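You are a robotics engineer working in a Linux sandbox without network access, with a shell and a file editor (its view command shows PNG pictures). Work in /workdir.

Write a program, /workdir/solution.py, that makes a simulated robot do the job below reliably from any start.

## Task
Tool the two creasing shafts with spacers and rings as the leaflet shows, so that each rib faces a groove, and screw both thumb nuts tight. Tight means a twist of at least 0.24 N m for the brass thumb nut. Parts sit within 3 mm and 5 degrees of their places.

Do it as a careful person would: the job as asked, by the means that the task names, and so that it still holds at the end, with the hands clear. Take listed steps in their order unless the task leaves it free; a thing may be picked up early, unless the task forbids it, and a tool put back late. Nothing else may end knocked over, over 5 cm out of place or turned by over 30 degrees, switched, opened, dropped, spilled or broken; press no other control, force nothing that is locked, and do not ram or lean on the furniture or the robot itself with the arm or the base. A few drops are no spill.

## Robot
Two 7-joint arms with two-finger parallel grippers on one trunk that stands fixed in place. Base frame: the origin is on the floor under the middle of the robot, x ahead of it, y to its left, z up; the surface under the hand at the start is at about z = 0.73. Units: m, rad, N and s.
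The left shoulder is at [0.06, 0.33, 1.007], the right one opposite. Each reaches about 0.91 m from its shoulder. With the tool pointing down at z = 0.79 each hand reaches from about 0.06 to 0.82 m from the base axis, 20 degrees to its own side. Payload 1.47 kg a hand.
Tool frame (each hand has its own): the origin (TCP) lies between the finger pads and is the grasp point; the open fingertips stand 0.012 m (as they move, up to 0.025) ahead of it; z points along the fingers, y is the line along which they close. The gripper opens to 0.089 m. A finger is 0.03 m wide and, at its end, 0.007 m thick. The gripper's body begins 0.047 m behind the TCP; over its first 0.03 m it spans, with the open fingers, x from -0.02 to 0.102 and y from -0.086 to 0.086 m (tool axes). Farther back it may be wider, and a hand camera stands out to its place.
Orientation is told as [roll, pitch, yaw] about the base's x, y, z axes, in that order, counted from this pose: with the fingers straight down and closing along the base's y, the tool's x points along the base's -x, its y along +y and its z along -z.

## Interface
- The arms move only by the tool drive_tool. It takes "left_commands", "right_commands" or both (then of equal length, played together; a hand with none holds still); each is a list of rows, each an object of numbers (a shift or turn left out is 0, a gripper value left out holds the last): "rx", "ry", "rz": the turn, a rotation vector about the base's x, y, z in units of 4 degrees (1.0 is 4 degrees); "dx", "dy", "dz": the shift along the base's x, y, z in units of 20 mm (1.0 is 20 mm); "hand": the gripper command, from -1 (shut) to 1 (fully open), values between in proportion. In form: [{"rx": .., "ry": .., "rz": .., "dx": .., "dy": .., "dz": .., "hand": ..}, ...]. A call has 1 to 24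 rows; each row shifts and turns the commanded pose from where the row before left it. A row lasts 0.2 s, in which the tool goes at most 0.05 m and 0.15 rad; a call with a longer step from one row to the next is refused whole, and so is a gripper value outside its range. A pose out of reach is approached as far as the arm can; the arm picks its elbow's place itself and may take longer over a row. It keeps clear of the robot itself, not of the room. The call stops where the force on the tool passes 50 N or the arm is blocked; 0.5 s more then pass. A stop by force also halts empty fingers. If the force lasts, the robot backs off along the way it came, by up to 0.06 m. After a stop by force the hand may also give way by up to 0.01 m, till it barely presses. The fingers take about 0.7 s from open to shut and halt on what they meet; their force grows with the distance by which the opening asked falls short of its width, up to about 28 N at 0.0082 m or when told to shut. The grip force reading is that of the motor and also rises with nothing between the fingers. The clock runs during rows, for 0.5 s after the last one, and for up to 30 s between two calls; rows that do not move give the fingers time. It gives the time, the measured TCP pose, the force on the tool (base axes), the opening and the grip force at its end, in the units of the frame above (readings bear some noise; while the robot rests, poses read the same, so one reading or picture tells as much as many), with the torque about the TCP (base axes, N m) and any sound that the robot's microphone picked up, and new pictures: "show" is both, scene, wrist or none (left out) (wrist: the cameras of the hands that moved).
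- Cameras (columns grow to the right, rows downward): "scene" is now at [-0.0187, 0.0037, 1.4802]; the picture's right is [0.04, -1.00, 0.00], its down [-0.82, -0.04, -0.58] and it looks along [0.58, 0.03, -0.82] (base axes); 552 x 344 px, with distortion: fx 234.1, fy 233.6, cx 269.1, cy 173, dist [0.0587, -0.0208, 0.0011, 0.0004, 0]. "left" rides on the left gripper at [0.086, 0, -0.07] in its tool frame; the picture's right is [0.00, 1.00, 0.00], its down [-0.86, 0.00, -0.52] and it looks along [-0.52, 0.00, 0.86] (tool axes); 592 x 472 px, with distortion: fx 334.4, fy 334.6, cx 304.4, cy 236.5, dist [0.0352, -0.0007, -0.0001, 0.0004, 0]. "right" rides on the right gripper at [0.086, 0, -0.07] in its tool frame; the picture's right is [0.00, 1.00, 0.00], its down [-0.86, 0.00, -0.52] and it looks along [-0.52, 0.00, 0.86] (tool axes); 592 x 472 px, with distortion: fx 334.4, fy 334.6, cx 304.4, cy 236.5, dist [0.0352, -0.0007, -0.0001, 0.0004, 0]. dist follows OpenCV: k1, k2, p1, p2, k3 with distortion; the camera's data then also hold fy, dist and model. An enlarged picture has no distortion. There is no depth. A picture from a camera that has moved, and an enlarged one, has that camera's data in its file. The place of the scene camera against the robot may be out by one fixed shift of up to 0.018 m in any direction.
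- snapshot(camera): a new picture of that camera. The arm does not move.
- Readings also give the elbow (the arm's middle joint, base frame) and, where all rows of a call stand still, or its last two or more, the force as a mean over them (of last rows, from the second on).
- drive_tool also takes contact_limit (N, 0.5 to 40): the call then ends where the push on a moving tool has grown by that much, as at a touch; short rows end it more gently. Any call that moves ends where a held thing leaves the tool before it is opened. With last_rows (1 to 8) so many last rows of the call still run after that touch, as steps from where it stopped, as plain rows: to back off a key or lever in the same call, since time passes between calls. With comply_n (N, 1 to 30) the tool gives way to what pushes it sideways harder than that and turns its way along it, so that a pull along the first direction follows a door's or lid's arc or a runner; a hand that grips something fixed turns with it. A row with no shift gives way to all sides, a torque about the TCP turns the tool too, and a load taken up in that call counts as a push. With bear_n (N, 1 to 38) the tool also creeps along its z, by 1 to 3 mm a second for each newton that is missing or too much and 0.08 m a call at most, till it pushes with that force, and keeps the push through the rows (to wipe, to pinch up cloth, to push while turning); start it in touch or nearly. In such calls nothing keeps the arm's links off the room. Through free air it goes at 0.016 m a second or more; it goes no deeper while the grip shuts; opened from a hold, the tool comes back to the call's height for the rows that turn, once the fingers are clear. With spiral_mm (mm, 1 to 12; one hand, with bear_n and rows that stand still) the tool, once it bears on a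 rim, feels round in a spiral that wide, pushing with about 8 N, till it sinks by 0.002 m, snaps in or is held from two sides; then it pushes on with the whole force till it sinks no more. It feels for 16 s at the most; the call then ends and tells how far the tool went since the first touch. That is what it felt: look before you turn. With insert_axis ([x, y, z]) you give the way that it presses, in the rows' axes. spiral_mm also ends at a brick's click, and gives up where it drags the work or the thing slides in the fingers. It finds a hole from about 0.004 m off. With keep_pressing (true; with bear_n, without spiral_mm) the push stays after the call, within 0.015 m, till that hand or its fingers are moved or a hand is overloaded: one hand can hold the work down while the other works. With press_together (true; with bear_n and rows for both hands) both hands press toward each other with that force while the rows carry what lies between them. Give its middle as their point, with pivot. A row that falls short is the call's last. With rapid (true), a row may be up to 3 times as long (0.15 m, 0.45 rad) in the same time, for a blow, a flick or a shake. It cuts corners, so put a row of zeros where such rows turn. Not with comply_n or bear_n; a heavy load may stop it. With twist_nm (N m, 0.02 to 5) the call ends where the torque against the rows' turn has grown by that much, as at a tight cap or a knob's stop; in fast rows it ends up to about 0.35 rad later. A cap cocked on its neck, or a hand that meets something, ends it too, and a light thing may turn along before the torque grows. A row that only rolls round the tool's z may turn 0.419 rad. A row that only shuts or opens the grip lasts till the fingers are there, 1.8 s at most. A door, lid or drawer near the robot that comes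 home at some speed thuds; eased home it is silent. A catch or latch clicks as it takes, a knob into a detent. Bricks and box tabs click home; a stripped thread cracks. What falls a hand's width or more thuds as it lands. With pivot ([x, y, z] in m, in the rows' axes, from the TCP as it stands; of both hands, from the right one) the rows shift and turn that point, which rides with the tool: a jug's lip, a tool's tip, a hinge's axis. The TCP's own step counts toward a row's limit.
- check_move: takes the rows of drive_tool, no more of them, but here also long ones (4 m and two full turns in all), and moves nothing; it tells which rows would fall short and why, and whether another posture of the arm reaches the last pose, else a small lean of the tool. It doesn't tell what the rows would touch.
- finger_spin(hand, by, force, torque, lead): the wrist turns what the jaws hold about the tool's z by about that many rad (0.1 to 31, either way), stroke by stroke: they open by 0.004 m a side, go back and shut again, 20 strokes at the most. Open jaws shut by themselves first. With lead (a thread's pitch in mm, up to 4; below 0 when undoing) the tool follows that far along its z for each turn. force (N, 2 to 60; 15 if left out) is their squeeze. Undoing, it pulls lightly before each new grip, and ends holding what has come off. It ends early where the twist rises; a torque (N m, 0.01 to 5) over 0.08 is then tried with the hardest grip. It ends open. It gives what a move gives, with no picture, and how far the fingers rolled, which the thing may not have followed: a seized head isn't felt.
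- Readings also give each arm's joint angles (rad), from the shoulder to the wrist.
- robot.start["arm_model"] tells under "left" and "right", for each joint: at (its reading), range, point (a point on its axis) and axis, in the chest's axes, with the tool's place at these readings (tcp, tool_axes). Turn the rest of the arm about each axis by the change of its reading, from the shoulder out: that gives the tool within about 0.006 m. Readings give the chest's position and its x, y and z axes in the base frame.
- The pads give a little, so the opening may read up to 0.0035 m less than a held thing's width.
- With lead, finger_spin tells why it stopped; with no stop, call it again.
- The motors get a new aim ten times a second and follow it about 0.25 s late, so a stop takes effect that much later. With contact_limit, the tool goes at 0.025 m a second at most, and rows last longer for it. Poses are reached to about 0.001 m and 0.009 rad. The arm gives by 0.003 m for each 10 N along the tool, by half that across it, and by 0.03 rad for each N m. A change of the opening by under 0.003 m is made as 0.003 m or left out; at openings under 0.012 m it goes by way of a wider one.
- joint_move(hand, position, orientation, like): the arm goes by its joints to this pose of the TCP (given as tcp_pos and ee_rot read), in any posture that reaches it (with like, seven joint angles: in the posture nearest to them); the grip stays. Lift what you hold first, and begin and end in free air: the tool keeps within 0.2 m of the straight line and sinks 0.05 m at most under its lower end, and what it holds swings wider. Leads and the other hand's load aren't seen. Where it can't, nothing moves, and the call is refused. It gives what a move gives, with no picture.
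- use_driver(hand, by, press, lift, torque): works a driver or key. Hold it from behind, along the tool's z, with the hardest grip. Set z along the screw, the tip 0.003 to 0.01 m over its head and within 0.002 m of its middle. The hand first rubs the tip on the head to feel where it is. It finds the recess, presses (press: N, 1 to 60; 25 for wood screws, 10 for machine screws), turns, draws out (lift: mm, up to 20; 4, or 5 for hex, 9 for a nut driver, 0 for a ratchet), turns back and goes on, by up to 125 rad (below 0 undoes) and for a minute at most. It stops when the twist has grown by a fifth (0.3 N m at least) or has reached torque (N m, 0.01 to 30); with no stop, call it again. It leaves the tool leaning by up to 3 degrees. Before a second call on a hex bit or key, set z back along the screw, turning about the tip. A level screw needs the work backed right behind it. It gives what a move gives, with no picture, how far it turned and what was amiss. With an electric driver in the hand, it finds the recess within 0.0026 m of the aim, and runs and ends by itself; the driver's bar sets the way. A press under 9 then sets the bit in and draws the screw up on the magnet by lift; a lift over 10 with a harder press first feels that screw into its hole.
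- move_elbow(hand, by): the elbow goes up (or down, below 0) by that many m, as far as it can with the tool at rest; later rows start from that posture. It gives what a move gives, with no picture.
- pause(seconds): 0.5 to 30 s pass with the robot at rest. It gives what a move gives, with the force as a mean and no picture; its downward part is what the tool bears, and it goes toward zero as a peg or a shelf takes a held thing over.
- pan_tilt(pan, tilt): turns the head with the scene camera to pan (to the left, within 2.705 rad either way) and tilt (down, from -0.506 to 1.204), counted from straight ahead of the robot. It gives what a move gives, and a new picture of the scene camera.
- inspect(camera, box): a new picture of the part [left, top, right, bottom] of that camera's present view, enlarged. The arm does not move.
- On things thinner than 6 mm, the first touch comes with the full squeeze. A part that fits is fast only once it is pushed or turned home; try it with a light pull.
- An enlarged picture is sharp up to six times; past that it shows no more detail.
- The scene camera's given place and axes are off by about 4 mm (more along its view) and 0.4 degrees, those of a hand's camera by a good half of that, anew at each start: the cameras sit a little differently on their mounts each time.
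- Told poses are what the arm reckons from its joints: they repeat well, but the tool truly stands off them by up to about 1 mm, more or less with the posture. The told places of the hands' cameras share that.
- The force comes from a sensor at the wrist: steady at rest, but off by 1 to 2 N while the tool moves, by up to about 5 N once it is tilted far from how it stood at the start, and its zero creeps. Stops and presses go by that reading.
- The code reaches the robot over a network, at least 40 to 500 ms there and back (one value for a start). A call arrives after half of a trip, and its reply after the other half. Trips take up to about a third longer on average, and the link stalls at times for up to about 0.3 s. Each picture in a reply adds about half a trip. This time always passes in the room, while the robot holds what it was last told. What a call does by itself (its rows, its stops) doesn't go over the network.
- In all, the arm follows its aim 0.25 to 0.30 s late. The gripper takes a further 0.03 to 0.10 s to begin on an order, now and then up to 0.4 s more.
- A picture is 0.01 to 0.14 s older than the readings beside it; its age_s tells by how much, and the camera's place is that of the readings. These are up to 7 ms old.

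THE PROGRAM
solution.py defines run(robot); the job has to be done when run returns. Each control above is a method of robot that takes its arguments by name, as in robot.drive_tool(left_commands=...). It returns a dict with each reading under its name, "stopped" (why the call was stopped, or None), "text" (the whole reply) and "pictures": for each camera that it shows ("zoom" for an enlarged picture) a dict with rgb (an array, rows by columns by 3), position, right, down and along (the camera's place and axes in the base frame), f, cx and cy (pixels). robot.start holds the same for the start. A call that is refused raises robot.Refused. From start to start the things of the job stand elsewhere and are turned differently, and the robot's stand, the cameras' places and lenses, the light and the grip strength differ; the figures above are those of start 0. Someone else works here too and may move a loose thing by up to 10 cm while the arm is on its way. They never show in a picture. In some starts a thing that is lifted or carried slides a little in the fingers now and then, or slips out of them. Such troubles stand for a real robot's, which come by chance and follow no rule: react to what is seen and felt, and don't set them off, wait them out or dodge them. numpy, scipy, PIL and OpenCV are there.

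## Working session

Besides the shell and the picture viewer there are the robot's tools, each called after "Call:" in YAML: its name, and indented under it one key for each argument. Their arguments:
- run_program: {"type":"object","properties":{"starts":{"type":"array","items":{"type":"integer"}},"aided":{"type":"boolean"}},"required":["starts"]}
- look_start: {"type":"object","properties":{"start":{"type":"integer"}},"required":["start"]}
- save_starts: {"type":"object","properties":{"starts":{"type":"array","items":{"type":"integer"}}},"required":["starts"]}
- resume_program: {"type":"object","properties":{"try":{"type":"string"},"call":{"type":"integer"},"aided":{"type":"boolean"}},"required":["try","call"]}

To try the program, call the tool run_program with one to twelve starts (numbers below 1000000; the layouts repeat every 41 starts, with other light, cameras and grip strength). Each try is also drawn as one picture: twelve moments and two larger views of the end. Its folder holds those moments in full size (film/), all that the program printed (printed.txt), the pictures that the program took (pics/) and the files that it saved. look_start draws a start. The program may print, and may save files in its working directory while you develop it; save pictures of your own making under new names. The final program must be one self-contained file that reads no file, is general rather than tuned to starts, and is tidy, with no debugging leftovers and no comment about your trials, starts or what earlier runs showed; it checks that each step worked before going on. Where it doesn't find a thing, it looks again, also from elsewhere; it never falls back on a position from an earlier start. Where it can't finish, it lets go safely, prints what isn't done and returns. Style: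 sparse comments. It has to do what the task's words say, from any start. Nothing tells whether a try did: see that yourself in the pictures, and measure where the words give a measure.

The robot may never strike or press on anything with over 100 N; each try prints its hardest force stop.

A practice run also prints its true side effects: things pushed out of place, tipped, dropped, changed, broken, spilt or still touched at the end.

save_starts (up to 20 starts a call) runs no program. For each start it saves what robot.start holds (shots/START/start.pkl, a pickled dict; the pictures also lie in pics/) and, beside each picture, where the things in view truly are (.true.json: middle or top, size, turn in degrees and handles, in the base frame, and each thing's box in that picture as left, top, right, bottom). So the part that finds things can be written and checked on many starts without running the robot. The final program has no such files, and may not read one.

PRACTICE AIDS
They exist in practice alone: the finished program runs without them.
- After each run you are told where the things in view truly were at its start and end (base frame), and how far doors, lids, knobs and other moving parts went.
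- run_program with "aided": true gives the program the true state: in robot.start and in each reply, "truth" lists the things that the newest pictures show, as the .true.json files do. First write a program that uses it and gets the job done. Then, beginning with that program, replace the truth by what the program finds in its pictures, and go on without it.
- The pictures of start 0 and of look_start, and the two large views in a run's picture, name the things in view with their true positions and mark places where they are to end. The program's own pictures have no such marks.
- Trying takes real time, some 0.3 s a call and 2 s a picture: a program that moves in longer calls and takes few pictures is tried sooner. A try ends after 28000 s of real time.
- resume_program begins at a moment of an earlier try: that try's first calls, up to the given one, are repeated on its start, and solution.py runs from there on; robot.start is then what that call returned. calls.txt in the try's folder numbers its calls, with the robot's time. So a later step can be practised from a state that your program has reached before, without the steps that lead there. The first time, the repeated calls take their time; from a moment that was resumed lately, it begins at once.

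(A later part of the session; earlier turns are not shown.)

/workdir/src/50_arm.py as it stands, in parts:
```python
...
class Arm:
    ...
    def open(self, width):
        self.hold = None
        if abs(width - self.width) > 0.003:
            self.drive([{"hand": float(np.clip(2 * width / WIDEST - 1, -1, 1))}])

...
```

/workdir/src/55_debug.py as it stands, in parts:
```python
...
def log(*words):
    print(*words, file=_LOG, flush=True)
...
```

Call:
run_program:
  starts: [20,31,35,5,11,14,26,29,33,8]
  aided: true

```text
start 20: the program ran to its end; ended at 1176 s after 704 calls; force stops 0; side effects: none; picture: runs/024_start20/film.png
truly, at the start (base frame, m): creasing shaft stand middle [0.692, 0.05, 0.813], turned -90.0 degrees; red spacer middle [0.773, 0.415, 0.742], turned -179.0 degrees; rib ring middle [0.514, 0.396, 0.743], turned 39.0 degrees; green spacer middle [0.615, 0.268, 0.751], turned 82.0 degrees; rib ring middle [0.694, 0.3, 0.743], turned -124.0 degrees; blue spacer middle [0.518, 0.303, 0.746], turned -174.0 degrees; rib ring middle [0.575, 0.17, 0.743], turned -100.0 degrees; red spacer middle [0.829, 0.34, 0.742], turned -66.0 degrees; red spacer middle [0.798, -0.047, 0.742], turned -83.0 degrees; groove ring middle [0.689, -0.128, 0.743], turned 4.0 degrees; green spacer middle [0.552, -0.235, 0.751], turned -55.0 degrees; groove ring middle [0.605, 0.098, 0.743], turned -100.0 degrees; blue spacer middle [0.677, -0.29, 0.746], turned -90.0 degrees; groove ring middle [0.857, -0.235, 0.743], turned 47.0 degrees; red spacer middle [0.613, -0.286, 0.742], turned -73.0 degrees; brass thumb nut middle [0.664, 0.4, 0.744], turned -67.0 degrees
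truly, at the end (base frame, m): creasing shaft stand middle [0.692, 0.05, 0.813], turned -90.0 degrees; rib ring middle [0.692, 0.112, 0.853], turned -91.0 degrees; green spacer middle [0.693, 0.112, 0.797], turned 91.0 degrees; rib ring middle [0.692, 0.112, 0.819], turned -94.0 degrees; blue spacer middle [0.692, 0.112, 0.836], turned 179.0 degrees; rib ring middle [0.692, 0.112, 0.775], turned -96.0 degrees; red spacer middle [0.692, 0.112, 0.866], turned -68.0 degrees; red spacer middle [0.692, -0.012, 0.866], turned -126.0 degrees; groove ring middle [0.692, -0.012, 0.819], turned -91.0 degrees; green spacer middle [0.692, -0.012, 0.797], turned -63.0 degrees; groove ring middle [0.692, -0.012, 0.775], turned -93.0 degrees; blue spacer middle [0.692, -0.012, 0.836], turned -92.0 degrees; groove ring middle [0.692, -0.012, 0.853], turned -92.0 degrees; brass thumb nut middle [0.692, 0.112, 0.88], turned -66.0 degrees; brass thumb nut middle [0.692, -0.012, 0.879], turned -166.0 degrees
Both shafts are tooled and both nuts are tight.

start 31: the program ran to its end; ended at 1258 s after 633 calls; force stops 0; side effects: none; picture: runs/024_start31/film.png
truly, at the start (base frame, m): creasing shaft stand middle [0.622, -0.058, 0.813], turned -166.0 degrees; red spacer middle [0.614, 0.324, 0.742], turned 97.0 degrees; rib ring middle [0.754, 0.074, 0.743], turned 60.0 degrees; green spacer middle [0.57, 0.07, 0.751], turned 90.0 degrees; rib ring middle [0.802, 0.247, 0.743], turned 114.0 degrees; blue spacer middle [0.615, 0.227, 0.746], turned 134.0 degrees; rib ring middle [0.691, 0.284, 0.743], turned -147.0 degrees; red spacer middle [0.527, 0.135, 0.742], turned 29.0 degrees; red spacer middle [0.653, -0.192, 0.742], turned 120.0 degrees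; groove ring middle [0.697, -0.356, 0.743], turned -121.0 degrees; green spacer middle [0.513, -0.3, 0.751], turned 5.0 degrees; groove ring middle [0.636, -0.276, 0.743], turned -179.0 degrees; blue spacer middle [0.637, -0.43, 0.746], turned 137.0 degrees; groove ring middle [0.481, -0.377, 0.743], turned -174.0 degrees; red spacer middle [0.801, -0.317, 0.742], turned -154.0 degrees; brass thumb nut middle [0.485, 0.272, 0.744], turned -121.0 degrees
truly, at the end (base frame, m): creasing shaft stand middle [0.622, -0.058, 0.813], turned -166.0 degrees; red spacer middle [0.562, -0.073, 0.866], turned 94.0 degrees; rib ring middle [0.682, -0.043, 0.853], turned -168.0 degrees; green spacer middle [0.682, -0.043, 0.797], turned 90.0 degrees; rib ring middle [0.682, -0.043, 0.819], turned -167.0 degrees; rib ring middle [0.682, -0.043, 0.775], turned -167.0 degrees; red spacer middle [0.562, -0.073, 0.762], turned 106.0 degrees; groove ring middle [0.562, -0.074, 0.819], turned -167.0 degrees; green spacer middle [0.562, -0.073, 0.797], turned 7.0 degrees; groove ring middle [0.561, -0.073, 0.775], turned -165.0 degrees; blue spacer middle [0.682, -0.043, 0.836], turned 137.0 degrees; groove ring middle [0.562, -0.073, 0.853], turned -168.0 degrees; red spacer middle [0.682, -0.043, 0.866], turned -159.0 degrees; brass thumb nut middle [0.562, -0.073, 0.879], turned -126.0 degrees; brass thumb nut middle [0.682, -0.043, 0.879], turned -19.0 degrees
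Both shafts are tooled and both nuts are tight.

start 35: the program ran to its end; ended at 1166 s after 607 calls; force stops 0; side effects: none; picture: runs/024_start35/film.png
truly, at the start (base frame, m): creasing shaft stand middle [0.573, -0.06, 0.813], turned 100.0 degrees; red spacer middle [0.463, 0.347, 0.742], turned 123.0 degrees; rib ring middle [0.744, 0.289, 0.743], turned 42.0 degrees; green spacer middle [0.526, 0.268, 0.751], turned 110.0 degrees; rib ring middle [0.691, 0.128, 0.743], turned -91.0 degrees; blue spacer middle [0.771, 0.117, 0.746], turned 114.0 degrees; rib ring middle [0.6, 0.213, 0.743], turned 95.0 degrees; red spacer middle [0.597, 0.15, 0.742], turned 76.0 degrees; red spacer middle [0.485, -0.386, 0.742], turned -172.0 degrees; groove ring middle [0.754, -0.309, 0.743], turned 29.0 degrees; green spacer middle [0.769, -0.134, 0.751], turned -82.0 degrees; groove ring middle [0.757, -0.045, 0.743], turned 176.0 degrees; blue spacer middle [0.615, -0.395, 0.746], turned 81.0 degrees; groove ring middle [0.757, -0.388, 0.743], turned 123.0 degrees; red spacer middle [0.722, 0.031, 0.742], turned 87.0 degrees; brass thumb nut middle [0.65, 0.275, 0.744], turned -9.0 degrees
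truly, at the end (base frame, m): creasing shaft stand middle [0.573, -0.06, 0.813], turned 100.0 degrees; red spacer middle [0.584, -0.121, 0.866], turned 100.0 degrees; rib ring middle [0.584, -0.121, 0.853], turned 99.0 degrees; green spacer middle [0.584, -0.121, 0.797], turned 111.0 degrees; rib ring middle [0.584, -0.121, 0.775], turned 102.0 degrees; blue spacer middle [0.561, 0.001, 0.836], turned 113.0 degrees; rib ring middle [0.584, -0.121, 0.819], turned 97.0 degrees; red spacer middle [0.561, 0.001, 0.762], turned 86.0 degrees; groove ring middle [0.562, 0.001, 0.775], turned 105.0 degrees; green spacer middle [0.562, 0.001, 0.797], turned -83.0 degrees; groove ring middle [0.562, 0.001, 0.853], turned 97.0 degrees; blue spacer middle [0.584, -0.122, 0.836], turned 76.0 degrees; groove ring middle [0.562, 0.001, 0.819], turned 100.0 degrees; red spacer middle [0.562, 0.001, 0.866], turned 86.0 degrees; brass thumb nut middle [0.562, 0.001, 0.88], turned 0.0 degrees; brass thumb nut middle [0.584, -0.121, 0.88], turned 12.0 degrees
Both shafts are tooled and both nuts are tight.

start 5: the program ran to its end; ended at 1088 s after 650 calls; force stops 0; side effects: none; picture: runs/024_start5/film.png
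truly, at the start (base frame, m): creasing shaft stand middle [0.554, -0.044, 0.813], turned -173.0 degrees; red spacer middle [0.482, 0.176, 0.742], turned 129.0 degrees; rib ring middle [0.564, 0.155, 0.743], turned 145.0 degrees; green spacer middle [0.417, 0.153, 0.751], turned -89.0 degrees; rib ring middle [0.702, 0.209, 0.743], turned -126.0 degrees; blue spacer middle [0.408, 0.092, 0.746], turned 109.0 degrees; rib ring middle [0.701, 0.073, 0.743], turned -122.0 degrees; red spacer middle [0.646, 0.297, 0.742], turned -35.0 degrees; red spacer middle [0.702, -0.228, 0.742], turned -113.0 degrees; groove ring middle [0.673, -0.401, 0.743], turned -110.0 degrees; green spacer middle [0.74, -0.351, 0.751], turned 10.0 degrees; groove ring middle [0.471, -0.168, 0.743], turned 66.0 degrees; blue spacer middle [0.577, -0.484, 0.746], turned 114.0 degrees; groove ring middle [0.65, -0.323, 0.743], turned -72.0 degrees; red spacer middle [0.681, -0.161, 0.742], turned 172.0 degrees; brass thumb nut middle [0.427, 0.309, 0.742], turned 51.0 degrees
truly, at the end (base frame, m): creasing shaft stand middle [0.554, -0.044, 0.813], turned -173.0 degrees; rib ring middle [0.615, -0.036, 0.775], turned -173.0 degrees; green spacer middle [0.615, -0.036, 0.797], turned -89.0 degrees; rib ring middle [0.615, -0.036, 0.819], turned -175.0 degrees; blue spacer middle [0.616, -0.036, 0.836], turned 99.0 degrees; rib ring middle [0.616, -0.036, 0.853], turned -175.0 degrees; red spacer middle [0.492, -0.052, 0.866], turned -38.0 degrees; red spacer middle [0.615, -0.036, 0.866], turned -113.0 degrees; groove ring middle [0.493, -0.052, 0.853], turned -175.0 degrees; green spacer middle [0.492, -0.052, 0.797], turned 61.0 degrees; groove ring middle [0.492, -0.051, 0.775],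 turned -174.0 degrees; blue spacer middle [0.493, -0.052, 0.836], turned 111.0 degrees; groove ring middle [0.492, -0.052, 0.819], turned -174.0 degrees; red spacer middle [0.492, -0.052, 0.762], turned 166.0 degrees; brass thumb nut middle [0.492, -0.052, 0.88], turned 56.0 degrees; brass thumb nut middle [0.615, -0.036, 0.879], turned 170.0 degrees
Both shafts are tooled and both nuts are tight.

start 11: the program ran to its end; ended at 1050 s after 600 calls; force stops 0; side effects: none; picture: runs/024_start11/film.png
truly, at the start (base frame, m): creasing shaft stand middle [0.608, 0.056, 0.813], turned 180.0 degrees; red spacer middle [0.75, 0.292, 0.742], turned 8.0 degrees; rib ring middle [0.486, 0.148, 0.743], turned 174.0 degrees; green spacer middle [0.467, 0.41, 0.751], turned -34.0 degrees; rib ring middle [0.704, 0.354, 0.743], turned -85.0 degrees; blue spacer middle [0.591, 0.204, 0.746], turned 17.0 degrees; rib ring middle [0.424, 0.32, 0.743], turned 176.0 degrees; red spacer middle [0.439, 0.221, 0.742], turned -163.0 degrees; red spacer middle [0.423, -0.08, 0.742], turned 143.0 degrees; groove ring middle [0.729, -0.309, 0.743], turned 69.0 degrees; green spacer middle [0.452, -0.317, 0.751], turned -84.0 degrees; groove ring middle [0.611, -0.193, 0.743], turned 67.0 degrees; blue spacer middle [0.648, -0.344, 0.746], turned -28.0 degrees; groove ring middle [0.684, -0.07, 0.743], turned 115.0 degrees; red spacer middle [0.423, -0.162, 0.742], turned 77.0 degrees; brass thumb nut middle [0.604, 0.383, 0.744], turned 178.0 degrees
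truly, at the end (base frame, m): creasing shaft stand middle [0.608, 0.056, 0.813], turned 180.0 degrees; red spacer middle [0.546, 0.056, 0.866], turned -15.0 degrees; rib ring middle [0.67, 0.056, 0.853], turned 180.0 degrees; green spacer middle [0.67, 0.056, 0.797], turned -39.0 degrees; rib ring middle [0.669, 0.056, 0.819], turned -179.0 degrees; blue spacer middle [0.669, 0.055, 0.836], turned 16.0 degrees; rib ring middle [0.67, 0.056, 0.775], turned -180.0 degrees; red spacer middle [0.545, 0.055, 0.762], turned -158.0 degrees; groove ring middle [0.546, 0.055, 0.819], turned 180.0 degrees; green spacer middle [0.546, 0.056, 0.797], turned -81.0 degrees; groove ring middle [0.546, 0.055, 0.775], turned 180.0 degrees; blue spacer middle [0.546, 0.055, 0.836], turned -14.0 degrees; groove ring middle [0.546, 0.056, 0.853], turned 179.0 degrees; red spacer middle [0.67, 0.055, 0.866], turned 101.0 degrees; brass thumb nut middle [0.546, 0.056, 0.879], turned 171.0 degrees; brass thumb nut middle [0.67, 0.056, 0.88], turned 149.0 degrees
Both shafts are tooled and both nuts are tight.

start 14: the program ran to its end; ended at 1097 s after 622 calls; force stops 0; side effects: none; picture: runs/024_start14/film.png
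truly, at the start (base frame, m): creasing shaft stand middle [0.542, 0.0, 0.813], turned -90.0 degrees; red spacer middle [0.592, 0.301, 0.742], turned -67.0 degrees; rib ring middle [0.442, 0.223, 0.743], turned 57.0 degrees; green spacer middle [0.435, 0.378, 0.751], turned -78.0 degrees; rib ring middle [0.636, 0.145, 0.743], turned -56.0 degrees; blue spacer middle [0.388, 0.304, 0.746], turned 70.0 degrees; rib ring middle [0.624, 0.381, 0.743], turned 60.0 degrees; red spacer middle [0.59, 0.23, 0.742], turned 163.0 degrees; red spacer middle [0.48, -0.189, 0.742], turned 37.0 degrees; groove ring middle [0.414, -0.21, 0.743], turned 169.0 degrees; green spacer middle [0.38, -0.336, 0.751], turned 132.0 degrees; groove ring middle [0.643, -0.01, 0.743], turned 56.0 degrees; blue spacer middle [0.647, -0.356, 0.746], turned -150.0 degrees; groove ring middle [0.656, -0.264, 0.743], turned -178.0 degrees; red spacer middle [0.561, -0.263, 0.742], turned 45.0 degrees; brass thumb nut middle [0.529, 0.189, 0.744], turned -4.0 degrees
truly, at the end (base frame, m): creasing shaft stand middle [0.542, 0.0, 0.813], turned -90.0 degrees; red spacer middle [0.542, -0.062, 0.866], turned -69.0 degrees; rib ring middle [0.542, 0.062, 0.775], turned -93.0 degrees; green spacer middle [0.542, -0.062, 0.797], turned -69.0 degrees; rib ring middle [0.542, 0.062, 0.819], turned -91.0 degrees; blue spacer middle [0.543, 0.062, 0.836], turned 70.0 degrees; rib ring middle [0.542, 0.062, 0.853], turned -91.0 degrees; red spacer middle [0.542, 0.062, 0.866], turned 163.0 degrees; groove ring middle [0.542, -0.062, 0.819], turned -91.0 degrees; green spacer middle [0.542, 0.062, 0.797], turned 130.0 degrees; groove ring middle [0.542, -0.062, 0.775], turned -89.0 degrees; groove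 ring middle [0.542, -0.062, 0.853], turned -92.0 degrees; brass thumb nut middle [0.542, -0.062, 0.879], turned -18.0 degrees; brass thumb nut middle [0.542, 0.062, 0.879], turned -106.0 degrees; folded red t-shirt middle [0.531, -0.525, 0.761], turned -89.0 degrees; folded red t-shirt middle [0.53, -0.533, 0.74], turned -91.0 degrees
Both shafts are tooled and both nuts are tight.

start 26: the program ran to its end; ended at 1097 s after 585 calls; force stops 0; side effects: none; picture: runs/024_start26/film.png
truly, at the start (base frame, m): creasing shaft stand middle [0.594, 0.018, 0.813], turned 176.0 degrees; red spacer middle [0.486, 0.215, 0.742], turned 93.0 degrees; rib ring middle [0.568, 0.163, 0.743], turned -14.0 degrees; green spacer middle [0.689, 0.315, 0.751], turned 157.0 degrees; rib ring middle [0.705, 0.12, 0.743], turned -171.0 degrees; blue spacer middle [0.642, 0.173, 0.746], turned 152.0 degrees; rib ring middle [0.609, 0.349, 0.743], turned 153.0 degrees; red spacer middle [0.525, 0.276, 0.742], turned -159.0 degrees; red spacer middle [0.482, -0.303, 0.742], turned -131.0 degrees; groove ring middle [0.764, -0.055, 0.743], turned -115.0 degrees; green spacer middle [0.481, -0.128, 0.751], turned 7.0 degrees; groove ring middle [0.64, -0.08, 0.743], turned -170.0 degrees; blue spacer middle [0.627, -0.39, 0.746], turned -90.0 degrees; groove ring middle [0.719, -0.356, 0.743], turned 123.0 degrees; red spacer middle [0.668, -0.266, 0.742], turned 1.0 degrees; brass thumb nut middle [0.774, 0.27, 0.744], turned 125.0 degrees
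truly, at the end (base frame, m): creasing shaft stand middle [0.594, 0.017, 0.813], turned 176.0 degrees; rib ring middle [0.656, 0.013, 0.853], turned 176.0 degrees; green spacer middle [0.532, 0.022, 0.797], turned 156.0 degrees; rib ring middle [0.656, 0.013, 0.775], turned -180.0 degrees; blue spacer middle [0.656, 0.013, 0.836], turned 152.0 degrees; rib ring middle [0.656, 0.013, 0.819], turned 177.0 degrees; red spacer middle [0.533, 0.022, 0.762], turned -156.0 degrees; red spacer middle [0.532, 0.022, 0.866], turned -131.0 degrees; groove ring middle [0.533, 0.021, 0.853], turned 175.0 degrees; green spacer middle [0.656, 0.013, 0.797], turned 5.0 degrees; groove ring middle [0.533, 0.022, 0.775], turned 175.0 degrees; blue spacer middle [0.532, 0.021, 0.836], turned -90.0 degrees; groove ring middle [0.532, 0.022, 0.819], turned 174.0 degrees; red spacer middle [0.656, 0.013, 0.866], turned 1.0 degrees; brass thumb nut middle [0.656, 0.013, 0.88], turned 136.0 degrees; brass thumb nut middle [0.532, 0.022, 0.879], turned -125.0 degrees
Both shafts are tooled and both nuts are tight.

start 29: the program ran to its end; ended at 1124 s after 657 calls; force stops 0; side effects: none; picture: runs/024_start29/film.png
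truly, at the start (base frame, m): creasing shaft stand middle [0.463, -0.168, 0.813], turned -4.0 degrees; red spacer middle [0.406, 0.059, 0.742], turned 133.0 degrees; rib ring middle [0.552, 0.282, 0.743], turned -84.0 degrees; green spacer middle [0.654, 0.16, 0.751], turned 115.0 degrees; rib ring middle [0.575, 0.07, 0.743], turned 4.0 degrees; blue spacer middle [0.508, 0.087, 0.746], turned 133.0 degrees; rib ring middle [0.441, 0.297, 0.743], turned 27.0 degrees; red spacer middle [0.573, 0.198, 0.742], turned 53.0 degrees; red spacer middle [0.576, -0.067, 0.742], turned -43.0 degrees; groove ring middle [0.651, -0.382, 0.743], turned -45.0 degrees; green spacer middle [0.325, -0.399, 0.751], turned 99.0 degrees; groove ring middle [0.438, -0.07, 0.743], turned 170.0 degrees; blue spacer middle [0.382, -0.452, 0.746], turned -164.0 degrees; groove ring middle [0.51, -0.42, 0.743], turned 12.0 degrees; red spacer middle [0.393, -0.285, 0.742], turned 130.0 degrees; brass thumb nut middle [0.434, 0.161, 0.744], turned -148.0 degrees
truly, at the end (base frame, m): creasing shaft stand middle [0.463, -0.168, 0.813], turned -4.0 degrees; rib ring middle [0.402, -0.165, 0.819], turned -4.0 degrees; green spacer middle [0.525, -0.172, 0.797], turned -25.0 degrees; rib ring middle [0.401, -0.165, 0.775], turned -10.0 degrees; blue spacer middle [0.401, -0.164, 0.836], turned 133.0 degrees; rib ring middle [0.402, -0.164, 0.853], turned -5.0 degrees; red spacer middle [0.525, -0.172, 0.866], turned 7.0 degrees; red spacer middle [0.401, -0.164, 0.866], turned -46.0 degrees; groove ring middle [0.525, -0.173, 0.853], turned -4.0 degrees; green spacer middle [0.401, -0.165, 0.797], turned 106.0 degrees; groove ring middle [0.525, -0.172, 0.819], turned -4.0 degrees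; blue spacer middle [0.525, -0.172, 0.836], turned -158.0 degrees; groove ring middle [0.525, -0.172, 0.775], turned -4.0 degrees; brass thumb nut middle [0.525, -0.172, 0.879], turned -167.0 degrees; brass thumb nut middle [0.401, -0.164, 0.88], turned 91.0 degrees; folded red t-shirt middle [0.481, -0.625, 0.761], turned -89.0 degrees
Both shafts are tooled and both nuts are tight.

start 33: the program ran to its end; ended at 1343 s after 716 calls; force stops 0; side effects: none; picture: runs/024_start33/film.png
truly, at the start (base frame, m): creasing shaft stand middle [0.595, 0.05, 0.813], turned -61.0 degrees; red spacer middle [0.462, 0.195, 0.742], turned 170.0 degrees; rib ring middle [0.441, 0.261, 0.743], turned 49.0 degrees; green spacer middle [0.674, 0.386, 0.751], turned 71.0 degrees; rib ring middle [0.533, 0.318, 0.743], turned 55.0 degrees; blue spacer middle [0.375, 0.407, 0.746], turned -155.0 degrees; rib ring middle [0.537, 0.422, 0.743], turned 145.0 degrees; red spacer middle [0.69, 0.31, 0.742], turned -51.0 degrees; red spacer middle [0.382, -0.26, 0.742], turned -56.0 degrees; groove ring middle [0.454, -0.232, 0.743], turned 119.0 degrees; green spacer middle [0.671, -0.289, 0.751], turned 103.0 degrees; groove ring middle [0.441, -0.037, 0.743], turned 74.0 degrees; blue spacer middle [0.424, -0.321, 0.746], turned -41.0 degrees; groove ring middle [0.665, -0.125, 0.743], turned 170.0 degrees; red spacer middle [0.443, 0.095, 0.742], turned -43.0 degrees; brass thumb nut middle [0.375, 0.31, 0.744], turned 179.0 degrees
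truly, at the end (base frame, m): creasing shaft stand middle [0.595, 0.05, 0.813], turned -61.0 degrees; red spacer middle [0.625, -0.005, 0.762], turned -172.0 degrees; rib ring middle [0.565, 0.104, 0.819], turned -64.0 degrees; green spacer middle [0.565, 0.104, 0.797], turned 62.0 degrees; rib ring middle [0.565, 0.104, 0.853], turned -63.0 degrees; blue spacer middle [0.625, -0.005, 0.836], turned -161.0 degrees; rib ring middle [0.565, 0.104, 0.775], turned -69.0 degrees; red spacer middle [0.625, -0.005, 0.866], turned -83.0 degrees; red spacer middle [0.565, 0.104, 0.866], turned -59.0 degrees; groove ring middle [0.625, -0.005, 0.819], turned -64.0 degrees; green spacer middle [0.625, -0.005, 0.797], turned 104.0 degrees; groove ring middle [0.625, -0.005, 0.775], turned -67.0 degrees; blue spacer middle [0.566, 0.104, 0.836], turned -43.0 degrees; groove ring middle [0.625, -0.005, 0.853], turned -64.0 degrees; brass thumb nut middle [0.625, -0.005, 0.879], turned 148.0 degrees; brass thumb nut middle [0.565, 0.104, 0.879], turned 170.0 degrees
Both shafts are tooled and both nuts are tight.

start 8: the program ran to its end; ended at 985 s after 603 calls; force stops 0; side effects: none; picture: runs/024_start8/film.png
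truly, at the start (base frame, m): creasing shaft stand middle [0.594, -0.003, 0.813], turned -90.0 degrees; red spacer middle [0.416, 0.132, 0.742], turned -177.0 degrees; rib ring middle [0.533, 0.316, 0.743], turned 68.0 degrees; green spacer middle [0.445, 0.389, 0.751], turned -176.0 degrees; rib ring middle [0.691, 0.179, 0.743], turned -27.0 degrees; blue spacer middle [0.525, 0.249, 0.746], turned -178.0 degrees; rib ring middle [0.608, 0.227, 0.743], turned -164.0 degrees; red spacer middle [0.687, 0.253, 0.742], turned -177.0 degrees; red spacer middle [0.683, -0.187, 0.742], turned 129.0 degrees; groove ring middle [0.736, -0.273, 0.743], turned 19.0 degrees; green spacer middle [0.451, -0.307, 0.751], turned -165.0 degrees; groove ring middle [0.485, 0.111, 0.743], turned -120.0 degrees; blue spacer middle [0.64, -0.373, 0.746], turned -48.0 degrees; groove ring middle [0.577, -0.263, 0.743], turned -130.0 degrees; red spacer middle [0.481, 0.009, 0.742], turned -95.0 degrees; brass thumb nut middle [0.663, 0.348, 0.744], turned -140.0 degrees
truly, at the end (base frame, m): creasing shaft stand middle [0.594, -0.003, 0.813], turned -90.0 degrees; red spacer middle [0.594, 0.059, 0.866], turned 179.0 degrees; rib ring middle [0.594, 0.059, 0.853], turned -91.0 degrees; green spacer middle [0.594, 0.059, 0.797], turned 175.0 degrees; rib ring middle [0.594, 0.059, 0.819], turned -92.0 degrees; blue spacer middle [0.594, 0.059, 0.836], turned 180.0 degrees; rib ring middle [0.594, 0.059, 0.775], turned -94.0 degrees; red spacer middle [0.593, -0.065, 0.866], turned 125.0 degrees; groove ring middle [0.594, -0.065, 0.853], turned -92.0 degrees; green spacer middle [0.593, -0.064, 0.797], turned -171.0 degrees; groove ring middle [0.593, -0.065, 0.775], turned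 -93.0 degrees; blue spacer middle [0.593, -0.065, 0.836], turned -51.0 degrees; groove ring middle [0.593, -0.065, 0.819], turned -91.0 degrees; brass thumb nut middle [0.594, 0.059, 0.88], turned -134.0 degrees; brass thumb nut middle [0.593, -0.065, 0.879], turned 176.0 degrees; folded red t-shirt middle [0.581, -0.525, 0.761], turned -89.0 degrees
Both shafts are tooled and both nuts are tight.
```

```bash
cd /workdir; for s in 33 20 29; do echo == $s; grep -h "YAW\|^plan\|LOST" runs/024_start$s/log.txt | cut -c1-190 | head -34; done
```

```text
== 33
plan red spacer rib left [0.443 0.093 0.74 ] tilt 0.0 w 0.035 az 1.18 1.18 spot None release None cost 0.0
plan red spacer rib left [0.442 0.093 0.741] tilt 0.0 w 0.035 az 1.18 1.18 spot None release None cost 0.0
  YAW after [] mine None facet None 0.0468 [-0.3  0.2 -0.2] [-0.03 -0.05  0.  ]
plan red spacer groove left [0.463 0.196 0.741] tilt 0.0 w 0.035 az 1.18 1.18 spot None release None cost 0.0
plan red spacer groove left [0.461 0.193 0.741] tilt 0.0 w 0.035 az 1.18 1.18 spot None release None cost 0.0
  YAW after [] mine None facet None 0.0471 [-0.5 -0.2  0.1] [ 0.03 -0.07  0.01]
plan groove ring groove left [ 0.44  -0.039  0.741] tilt 0.0 w 0.048 az 7.17 4.81 spot None release None cost 0.0
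plan groove ring groove left [ 0.441 -0.039  0.743] tilt 0.0 w 0.048 az 7.18 4.81 spot None release None cost 0.0
  YAW hover [('gro', 0.937, 0.6)] mine -0.3 facet 22.2 0.0444 [-0.2  0.1 -1.3] [-0.04 -0.02  0.  ]
  YAW before [('gro', 0.831, 0.6)] mine -0.2 facet 22.2 0.0444 [-0.2  0.3 -1.1] [-0.06 -0.03  0.01]
  YAW opened [('gro', 0.775, -4.4)] mine None facet None 0.06 [-0.3  0.3  0.2] [-0.06 -0.04  0.  ]
  YAW after [('gro', 0.775, -4.4)] mine None facet None 0.06 [-0.4  0.   0.3] [-0.01 -0.06  0.  ]
plan rib ring rib left [0.541 0.423 0.741] tilt 0.0 w 0.048 az 4.48 0.89 spot None release None cost 0.0
plan rib ring rib left [0.537 0.422 0.739] tilt 0.0 w 0.048 az 4.48 0.89 spot None release None cost 0.0
  YAW hover [('gro', 0.775, -4.4), ('rib', 0.938, 0.6)] mine 0.1 facet 22.8 0.0444 [-0.2  0.2 -1.5] [-0.04 -0.02  0.01]
  YAW before [('gro', 0.775, -4.4), ('rib', 0.831, -0.4)] mine -0.1 facet 22.8 0.0444 [-0.5  0.3 -1.2] [-0.03 -0.04  0.  ]
  YAW opened [('gro', 0.775, -4.4), ('rib', 0.775, -6.4)] mine None facet None 0.06 [-0.1 -0.4  0.3] [ 0.05 -0.01  0.  ]
  YAW after [('gro', 0.775, -4.4), ('rib', 0.775, -6.4)] mine None facet None 0.06 [-0.2  0.   0.6] [ 0.   -0.04  0.  ]
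plan green spacer rib left [0.677 0.385 0.749] tilt 0.0 w 0.035 az 0.79 0.79 spot None release None cost 0.0
plan green spacer rib left [0.674 0.384 0.75 ] tilt 0.0 w 0.035 az 0.79 0.79 spot None release None cost 0.0
  YAW after [('gro', 0.775, -4.4), ('rib', 0.775, -6.4)] mine None facet None 0.0468 [-0.6 -0.1  0. ] [ 0.01 -0.09  0.  ]
plan green spacer groove right [ 0.668 -0.291  0.749] tilt 0.0 w 0.035 az 0.0 0.0 spot None release None cost 0.8
plan green spacer groove right [ 0.67 -0.29  0.75] tilt 0.0 w 0.035 az 0.0 0.0 spot None release None cost 0.0
  YAW after [('gro', 0.775, -4.5), ('rib', 0.775, -6.5)] mine None facet None 0.0468 [ 0.3 -0.3 -0.3] [ 0.05  0.04 -0.01]
plan groove ring groove right [ 0.451 -0.232  0.742] tilt 0.0 w 0.048 az 5.6 2.46 spot None release None cost 0.1
plan groove ring groove right [ 0.453 -0.232  0.742] tilt 0.0 w 0.048 az 5.6 2.46 spot None release None cost 0.0
  YAW hover [('gro', 0.775, -4.5), ('gro', 0.937, 0.5), ('rib', 0.775, -6.5)] mine 1.0 facet 23.2 0.0444 [ 0.  -0.7 -1.7] [ 0.1  -0.01 -0.02]
  YAW before [('gro', 0.775, -4.5), ('gro', 0.832, -0.5), ('rib', 0.775, -6.5)] mine 0.2 facet 23.2 0.0444 [ 0.3 -0.2 -1.4] [ 0.04  0.04 -0.01]
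  YAW opened [('gro', 0.775, -4.5), ('gro', 0.819, -0.5), ('rib', 0.775, -6.5)] mine None facet None 0.06 [ 0.5 -0.4  0. ] [ 0.06  0.07 -0.01]
  YAW after [('gro', 0.775, -4.5), ('gro', 0.819, -0.5), ('rib', 0.775, -6.5)] mine None facet None 0.06 [ 0.3 -0.1  0.2] [ 0.    0.04 -0.02]
plan rib ring rib right [0.44  0.259 0.738] tilt 0.06 w 0.048 az 1.25 -0.68 spot None release None cost 0.5
plan rib ring rib right [0.441 0.259 0.74 ] tilt 0.06 w 0.048 az 1.26 -0.68 spot None release None cost 0.4
  YAW hover [('gro', 0.775, -4.5), ('gro', 0.819, -0.5), ('rib', 0.775, -6.5), ('rib', 0.938, 0.5)] mine 0.0 facet 22.3 0.0444 [-0.2 -0.5 -1.8] [ 0.06 -0.03 -0.01]
  YAW before [('gro', 0.775, -4.5), ('gro', 0.819, -0.5), ('rib', 0.775, -6.5), ('rib', 0.83, 0.5)] mine -0.3 facet 22.3 0.0444 [-0.2  0.  -1.1] [ 0.03  0.01 -0.01]
== 20
plan red spacer rib left [0.775 0.415 0.74 ] tilt 0.12 w 0.035 az 0.2 0.2 spot None release None cost 0.8
plan red spacer rib left [0.773 0.415 0.74 ] tilt 0.12 w 0.035 az 0.2 0.2 spot None release None cost 0.7
  YAW after [] mine None facet None 0.0473 [ 0.   0.2 -0.1] [-0.02 -0.02  0.01]
plan red spacer groove right [ 0.614 -0.287  0.74 ] tilt 0.12 w 0.035 az 0.39 0.39 spot None release None cost 1.6
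plan red spacer groove right [ 0.613 -0.286  0.739] tilt 0.12 w 0.035 az 0.39 0.39 spot None release None cost 0.8
  YAW after [] mine None facet None 0.0467 [-0.3 -0.4 -0.1] [ 0.06 -0.04  0.03]
plan groove ring groove right [0.604 0.098 0.743] tilt 0.19 w 0.048 az -0.56 -0.39 spot None release None cost 2.4
plan groove ring groove right [0.605 0.099 0.743] tilt 0.19 w 0.048 az -0.56 -0.39 spot None release None cost 2.4
  YAW hover [('gro', 0.937, 0.1)] mine -0.2 facet 22.5 0.0444 [ 0.3 -0.6 -1.6] [0.08 0.02 0.03]
  YAW before [('gro', 0.827, 0.1)] mine -0.2 facet 22.5 0.0444 [ 0.   0.1 -1.4] [-0.01  0.01  0.01]
  YAW opened [('gro', 0.775, -1.9)] mine None facet None 0.06 [ 0.1 -0.1  0.1] [0.02 0.02 0.02]
  YAW after [('gro', 0.775, -1.9)] mine None facet None 0.06 [0.  0.3 0. ] [-0.05  0.    0.  ]
plan rib ring rib left [0.575 0.172 0.739] tilt 0.0 w 0.048 az -1.36 -1.18 spot None release None cost 0.8
plan rib ring rib left [0.575 0.172 0.74 ] tilt 0.0 w 0.048 az -1.36 -1.18 spot None release None cost 0.0
  YAW hover [('gro', 0.775, -1.9), ('rib', 0.937, 0.1)] mine -0.5 facet 22.4 0.0444 [ 0.1 -0.1 -2.1] [0.01 0.01 0.01]
  YAW before [('gro', 0.775, -1.9), ('rib', 0.832, 1.1)] mine 0.1 facet 22.4 0.0444 [-0.5 -0.1 -1.5] [ 0.01 -0.08  0.  ]
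  YAW opened [('gro', 0.775, -1.9), ('rib', 0.775, -4.9)] mine None facet None 0.06 [-0.4  0.1  0.1] [-0.02 -0.07 -0.01]
  YAW after [('gro', 0.775, -1.9), ('rib', 0.775, -4.9)] mine None facet None 0.06 [0.  0.2 0.1] [-0.04  0.   -0.01]
plan green spacer rib left [0.615 0.271 0.748] tilt 0.0 w 0.035 az 5.11 5.11 spot None release None cost 0.0
plan green spacer rib left [0.615 0.27  0.748] tilt 0.0 w 0.035 az 5.11 5.11 spot None release None cost 0.0
  YAW after [('gro', 0.775, -1.9), ('rib', 0.775, -4.9)] mine None facet None 0.0467 [ 0.3  0.3 -0.3] [-0.05  0.04  0.  ]
plan green spacer groove left [ 0.552 -0.235  0.748] tilt 0.27 w 0.035 az 5.11 5.11 spot None release None cost 1.6
plan green spacer groove left [ 0.552 -0.234  0.748] tilt 0.19 w 0.035 az 5.5 5.5 spot None release None cost 1.6
  YAW after [('gro', 0.775, -1.9), ('rib', 0.775, -4.9)] mine None facet None 0.0473 [ 0.   0.3 -0.7] [-0.06 -0.01  0.  ]
plan groove ring groove right [ 0.691 -0.129  0.741] tilt 0.12 w 0.048 az 2.05 0.39 spot None release None cost 1.6
plan groove ring groove right [ 0.689 -0.128  0.742] tilt 0.12 w 0.048 az 2.02 0.39 spot None release None cost 0.8
LOST
plan groove ring groove right [ 0.691 -0.128  0.742] tilt 0.12 w 0.048 az 2.03 0.39 spot None release None cost 1.0
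plan groove ring groove right [ 0.691 -0.129  0.743] tilt 0.12 w 0.048 az 2.02 0.39 spot None release None cost 1.1
  YAW hover [('gro', 0.775, -1.9), ('gro', 0.937, 0.1), ('rib', 0.775, -4.9)] mine 0.1 facet 22.5 0.0444 [-0.2  0.  -1.7] [ 0.01 -0.03  0.01]
  YAW before [('gro', 0.775, -1.9), ('gro', 0.829, 0.1), ('rib', 0.775, -4.9)] mine 0.2 facet 22.5 0.0444 [-0.3 -0.2 -1.4] [ 0.03 -0.05  0.02]
  YAW opened [('gro', 0.775, -1.9), ('gro', 0.819, 1.1), ('rib', 0.775, -4.9)] mine None facet None 0.06 [-0.3 -0.2  0. ] [ 0.03 -0.05  0.02]
  YAW after [('gro', 0.775, -1.9), ('gro', 0.819, 1.1), ('rib', 0.775, -4.9)] mine None facet None 0.06 [-0.5  0.1 -0.3] [ 0.   -0.09  0.01]
plan rib ring rib left [0.695 0.302 0.739] tilt 0.0 w 0.048 az -1.77 -1.18 spot None release None cost 0.8
== 29
plan red spacer rib right [0.405 0.059 0.739] tilt 0.0 w 0.035 az 0.0 0.0 spot None release None cost 0.0
plan red spacer rib right [0.405 0.058 0.74 ] tilt 0.0 w 0.035 az 0.0 0.0 spot None release None cost 0.0
  YAW after [] mine None facet None 0.0467 [0.1 0.  0. ] [ 0.    0.   -0.01]
plan red spacer groove right [ 0.392 -0.285  0.74 ] tilt 0.0 w 0.035 az 0.0 0.0 spot None release None cost 0.0
plan red spacer groove right [ 0.392 -0.286  0.741] tilt 0.0 w 0.035 az 0.0 0.0 spot None release None cost 0.0
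  YAW after [] mine None facet None 0.0467 [0.  0.1 0. ] [-0.03 -0.02  0.  ]
plan groove ring groove right [ 0.51  -0.421  0.741] tilt 0.0 w 0.048 az 6.11 5.83 spot None release None cost 0.0
plan groove ring groove right [ 0.509 -0.421  0.743] tilt 0.0 w 0.048 az 6.12 5.83 spot None release None cost 0.0
  YAW hover [('gro', 0.938, -0.5)] mine -0.6 facet 22.0 0.0443 [-0.1 -0.2 -1.6] [ 0.02 -0.03  0.  ]
  YAW before [('gro', 0.83, 0.5)] mine 0.0 facet 22.0 0.0443 [-0.1  0.  -1.4] [ 0.   -0.01  0.  ]
  YAW opened [('gro', 0.775, 0.5)] mine None facet None 0.0599 [0.  0.1 0. ] [-0.02  0.    0.  ]
  YAW after [('gro', 0.775, 0.5)] mine None facet None 0.0599 [0.1 0.2 0.1] [-0.03  0.01 -0.01]
plan rib ring rib right [0.578 0.071 0.741] tilt 0.0 w 0.048 az 5.18 5.04 spot None release None cost 0.1
plan rib ring rib right [0.574 0.07  0.742] tilt 0.0 w 0.048 az 5.18 5.04 spot None release None cost 0.0
  YAW hover [('gro', 0.775, 0.5), ('rib', 0.937, 0.5)] mine 0.8 facet 22.8 0.0443 [ 0.1  0.2 -1.6] [-0.03  0.02  0.  ]
  YAW before [('gro', 0.775, 0.5), ('rib', 0.831, -0.5)] mine -0.2 facet 22.8 0.0443 [ 0.4  0.1 -1.5] [-0.01  0.02  0.  ]
  YAW opened [('gro', 0.775, 0.5), ('rib', 0.775, -6.5)] mine None facet None 0.0599 [ 0.2  0.  -0.1] [0.   0.03 0.  ]
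  YAW after [('gro', 0.775, 0.5), ('rib', 0.775, -6.5)] mine None facet None 0.0599 [-0.3  0.  -0.2] [ 0.   -0.04 -0.01]
plan green spacer rib right [ 0.324 -0.399  0.749] tilt 0.0 w 0.035 az 5.11 5.11 spot None release None cost 0.0
plan green spacer rib right [ 0.324 -0.399  0.75 ] tilt 0.0 w 0.035 az 5.11 5.11 spot None release None cost 0.0
plan green spacer rib right [ 0.384 -0.395  0.749] tilt 0.0 w 0.035 az 5.11 5.11 spot None release None cost 0.0
  YAW after [('gro', 0.775, 0.5), ('rib', 0.775, -6.5)] mine None facet None 0.0467 [ 0.  -0.1  0. ] [0. 0. 0.]
plan green spacer groove left [0.654 0.161 0.75 ] tilt 0.06 w 0.035 az 1.96 5.89 spot None release None cost 1.3
plan green spacer groove left [0.654 0.159 0.749] tilt 0.06 w 0.035 az 2.16 6.09 spot None release None cost 0.5
  YAW after [('gro', 0.775, 0.7), ('rib', 0.775, -6.3)] mine None facet None 0.0464 [ 0.  -0.1  0.8] [0.02 0.   0.01]
plan groove ring groove left [ 0.438 -0.07   0.743] tilt 0.0 w 0.048 az 7.28 4.26 spot None release None cost 0.6
plan groove ring groove left [ 0.438 -0.07   0.743] tilt 0.0 w 0.048 az 7.27 4.26 spot None release None cost 0.5
  YAW hover [('gro', 0.775, 0.7), ('gro', 0.937, -0.3), ('rib', 0.775, -6.3)] mine 0.5 facet 23.0 0.0443 [ 0.1 -0.2 -0.7] [0.03 0.01 0.01]
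  YAW before [('gro', 0.775, 0.7), ('gro', 0.83, -0.3), ('rib', 0.775, -6.3)] mine 0.1 facet 23.0 0.0443 [ 0.  -0.4 -0.8] [0.05 0.   0.01]
  YAW opened [('gro', 0.775, 0.7), ('gro', 0.819, -0.3), ('rib', 0.775, -6.3)] mine None facet None 0.0599 [ 0.1 -0.2  0.6] [0.04 0.01 0.01]
  YAW after [('gro', 0.775, 0.7), ('gro', 0.819, -0.3), ('rib', 0.775, -6.3)] mine None facet None 0.0599 [ 0.4 -0.2  0.6] [0.04 0.05 0.01]
plan rib ring rib left [0.555 0.284 0.741] tilt 0.0 w 0.048 az 4.43 5.83 spot None release None cost 0.0
plan rib ring rib left [0.552 0.283 0.74 ] tilt 0.0 w 0.048 az 4.44 5.83 spot None release None cost 0.0
  YAW hover [('gro', 0.775, 0.7), ('gro', 0.819, -0.3), ('rib', 0.775, -6.3), ('rib', 0.936, -0.3)] mine -0.4 facet 22.6 0.0443 [-0.1 -0.4 -0.9] [0.05 0.   0.01]
```

```bash
cd /workdir && cat > dev/yaws.py <<'E'
import sys,glob,re,ast,numpy as np
for run in sys.argv[1:]:
  for f in sorted(glob.glob(f'/workdir/runs/{run}*/log.txt')):
    rows=[];last=None;plan=None;drops=[];final={}
    for l in open(f):
        if l.startswith('plan'): plan=l.split()
        m=re.match(r'  YAW (\w+) (\[.*?\]) mine (\S+) facet (\S+)',l)
        if not m: continue
        tag,items=m[1],ast.literal_eval(m[2])
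        if tag=='before': last=(items,m[4])
        if tag=='opened':
            k=plan[1][:3]
            b=max([i for i in last[0] if i[0]==k],key=lambda i:i[1]); a=max([i for i in items if i[0]==k],key=lambda i:i[1])
            drops.append('%s %s t%s f%s %2dmm %+.0f>%+.0f'%(k,plan[4][0],plan[plan.index('tilt')+1],last[1][:2],round(1000*(b[1]-a[1])),b[2],a[2]))
    print(f.split('/')[-2],' | '.join(drops))
E
python3 dev/yaws.py 024; grep -h "tighten" runs/024_start33/log.txt | head -40
```

```text
024_start11 gro r t0.0 f22 53mm +0>+1 | rib l t0.0 f22 57mm +0>+1 | gro r t0.0 f21 11mm +0>+1 | rib l t0.0 f22 12mm +0>+2 | gro r t0.0 f21  0mm +0>+0 | rib l t0.0 f22  0mm +0>+0
024_start14 gro r t0.0 f22 58mm -0>+2 | rib r t0.0 f22 55mm -0>-2 | gro l t0.0 f22 12mm -1>+1 | rib l t0.0 f22 13mm +0>+0 | gro r t0.0 f23  1mm -2>+0 | rib l t0.0 f22  1mm +0>+0
024_start20 gro r t0.19 f22 52mm +0>-2 | rib l t0.0 f22 57mm +1>-5 | gro r t0.12 f22 10mm +0>+1 | rib l t0.0 f22 13mm +0>-3 | gro r t0.12 f22  1mm +0>+0 | rib l t0.0 f22  2mm +1>+0
024_start26 gro l t0.0 f22 57mm +0>-1 | rib l t0.0 f21 57mm +0>+4 | gro r t0.0 f22 12mm +0>-2 | rib l t0.0 f21 11mm +0>+1 | gro r t0.27 f22  1mm +0>+0 | rib l t0.0 f21  0mm +0>+1
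024_start29 gro r t0.0 f22 55mm +0>+0 | rib r t0.0 f22 56mm -0>-6 | gro l t0.0 f23 11mm -0>-0 | rib l t0.0 f22 10mm -0>+1 | gro r t0.0 f22  0mm +1>+1 | rib l t0.0 f22  1mm +1>-0
024_start31 gro r t0.0 f23 57mm -1>+2 | rib l t0.19 f22 53mm -0>-0 | gro r t0.0 f22 13mm -0>+1 | rib l t0.38 f21  4mm +1>-0 | gro r t0.0 f22  0mm +1>+1 | rib r t0.06 f23  0mm -1>-1
024_start33 gro l t0.0 f22 56mm +1>-4 | rib l t0.0 f22 56mm -0>-6 | gro r t0.0 f23 13mm -0>-0 | rib r t0.06 f22 11mm +0>-2 | gro r t0.0 f44  1mm +2>+2 | rib l t0.0 f21  1mm +0>+0
024_start35 gro r t0.0 f21 56mm +2>+6 | rib l t0.06 f22 55mm -0>+2 | gro r t0.0 f21 11mm +1>+2 | rib l t0.06 f23 11mm -0>-3 | gro r t0.27 f22  1mm -0>-0 | rib l t0.06 f22  2mm -0>-0
024_start5 gro r t0.0 f21 56mm +1>-0 | rib r t0.06 f22 54mm +1>+1 | gro r t0.0 f21 14mm +1>+1 | rib l t0.0 f22 12mm +1>-0 | gro r t0.0 f22  1mm -0>+1 | rib r t0.27 f21  2mm +1>-0
024_start8 gro l t0.0 f22 58mm +0>-2 | rib l t0.0 f23 56mm -1>-3 | gro r t0.0 f22 13mm -1>+1 | rib l t0.0 f22 10mm +0>-1 | gro r t0.0 f22  1mm +0>+0 | rib l t0.0 f22  1mm +0>-1
    tighten 0.05 -2.971 [ 0.3 -0.4 -0.2] 0.036
    tighten 0.081 -2.987 [-1.   0.9  0.2] 0.036
    tighten 0.111 -3.002 [-0.9  0.7 -0.1] 0.036
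    tighten 0.11 -3.018 [-0.5  0.1 -0.3] 0.0357
    tighten 0.09 -3.034 [-0.7  0.   0.1] 0.0357
    tighten 0.09 -3.049 [-0.2  0.1 -0.1] 0.0357
    tighten 0.07 -3.065 [-0.4  0.1 -0.2] 0.0357
    tighten 0.09 -3.074 [-0.6  0.1 -0.1] 0.0357
    tighten 0.06 -3.091 [-0.3  0.4 -0.2] 0.0357
    tighten 0.05 -3.107 [-0.7  0.3 -0.1] 0.0351
    tighten 0.03 -3.125 [-0.2  0.4 -0.6] 0.0351
    tighten 0.03 -3.137 [-0.2  0.1 -0.2] 0.0351
    tighten 0.01 3.13 [-0.6  0.4 -0.2] 0.0351
    tighten 0.02 3.118 [-0.4  0.2 -0.2] 0.0348
    tighten 0.13 3.1 [-0.7  0.2 -0.3] 0.0348
    tighten 0.17 3.091 [-0.7  0.  -0.4] 0.0348
    tighten 0.17 3.079 [-0.6  0.3 -0.5] 0.0348
    tighten 0.2 3.06 [-0.5 -0.2 -0.2] 0.0348
    tighten 0.08 1.986 [ 0.2 -0.1 -0.5] 0.0348
    tighten 0.05 1.971 [-0.7  0.2 -0.3] 0.0348
    tighten 0.03 1.955 [ 0.1 -0.3 -0.3] 0.0348
    tighten 0.01 1.938 [-0.5  0.  -0.1] 0.0348
    tighten 0.02 1.927 [-0.4  0.1 -0.5] 0.0348
    tighten -0.02 1.908 [-0.2  0.3 -0.3] 0.0348
    tighten 0.03 1.898 [-0.4  0.6 -0.3] 0.0348
    tighten -0.01 1.88 [-0.4  0.1 -0.5] 0.0348
    tighten 0.03 1.863 [-0.7  0.8  0.2] 0.0348
    tighten 0.03 1.85 [ 0.7 -0.1 -0.4] 0.0348
    tighten 0.03 1.835 [-0.4  0.  -0.4] 0.0348
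    tighten 0.029 1.823 [-1.3  0.4  0.2] 0.0348
    tighten 0.029 1.807 [-1.   0.5 -0.1] 0.0348
    tighten 0.02 1.789 [ 0.2  0.  -0.3] 0.0348
    tighten 0.029 1.777 [-1.   0.2 -0.2] 0.0348
    tighten 0.03 1.761 [-0.1 -0.5 -0.4] 0.0348
    tighten 0.019 1.744 [-0.9 -0.1 -0.3] 0.0348
    tighten 0.03 1.732 [ 0.2 -0.2 -0.3] 0.0348
    tighten 0.02 1.714 [-0.4  0.2 -0.6] 0.0348
    tighten 0.029 1.704 [-1.2  0.8  0.3] 0.0348
    tighten 0.01 1.683 [-0.1 -0.1 -0.3] 0.0348
    tighten 0.029 1.673 [-1.2  0.2 -0.2] 0.0348
```

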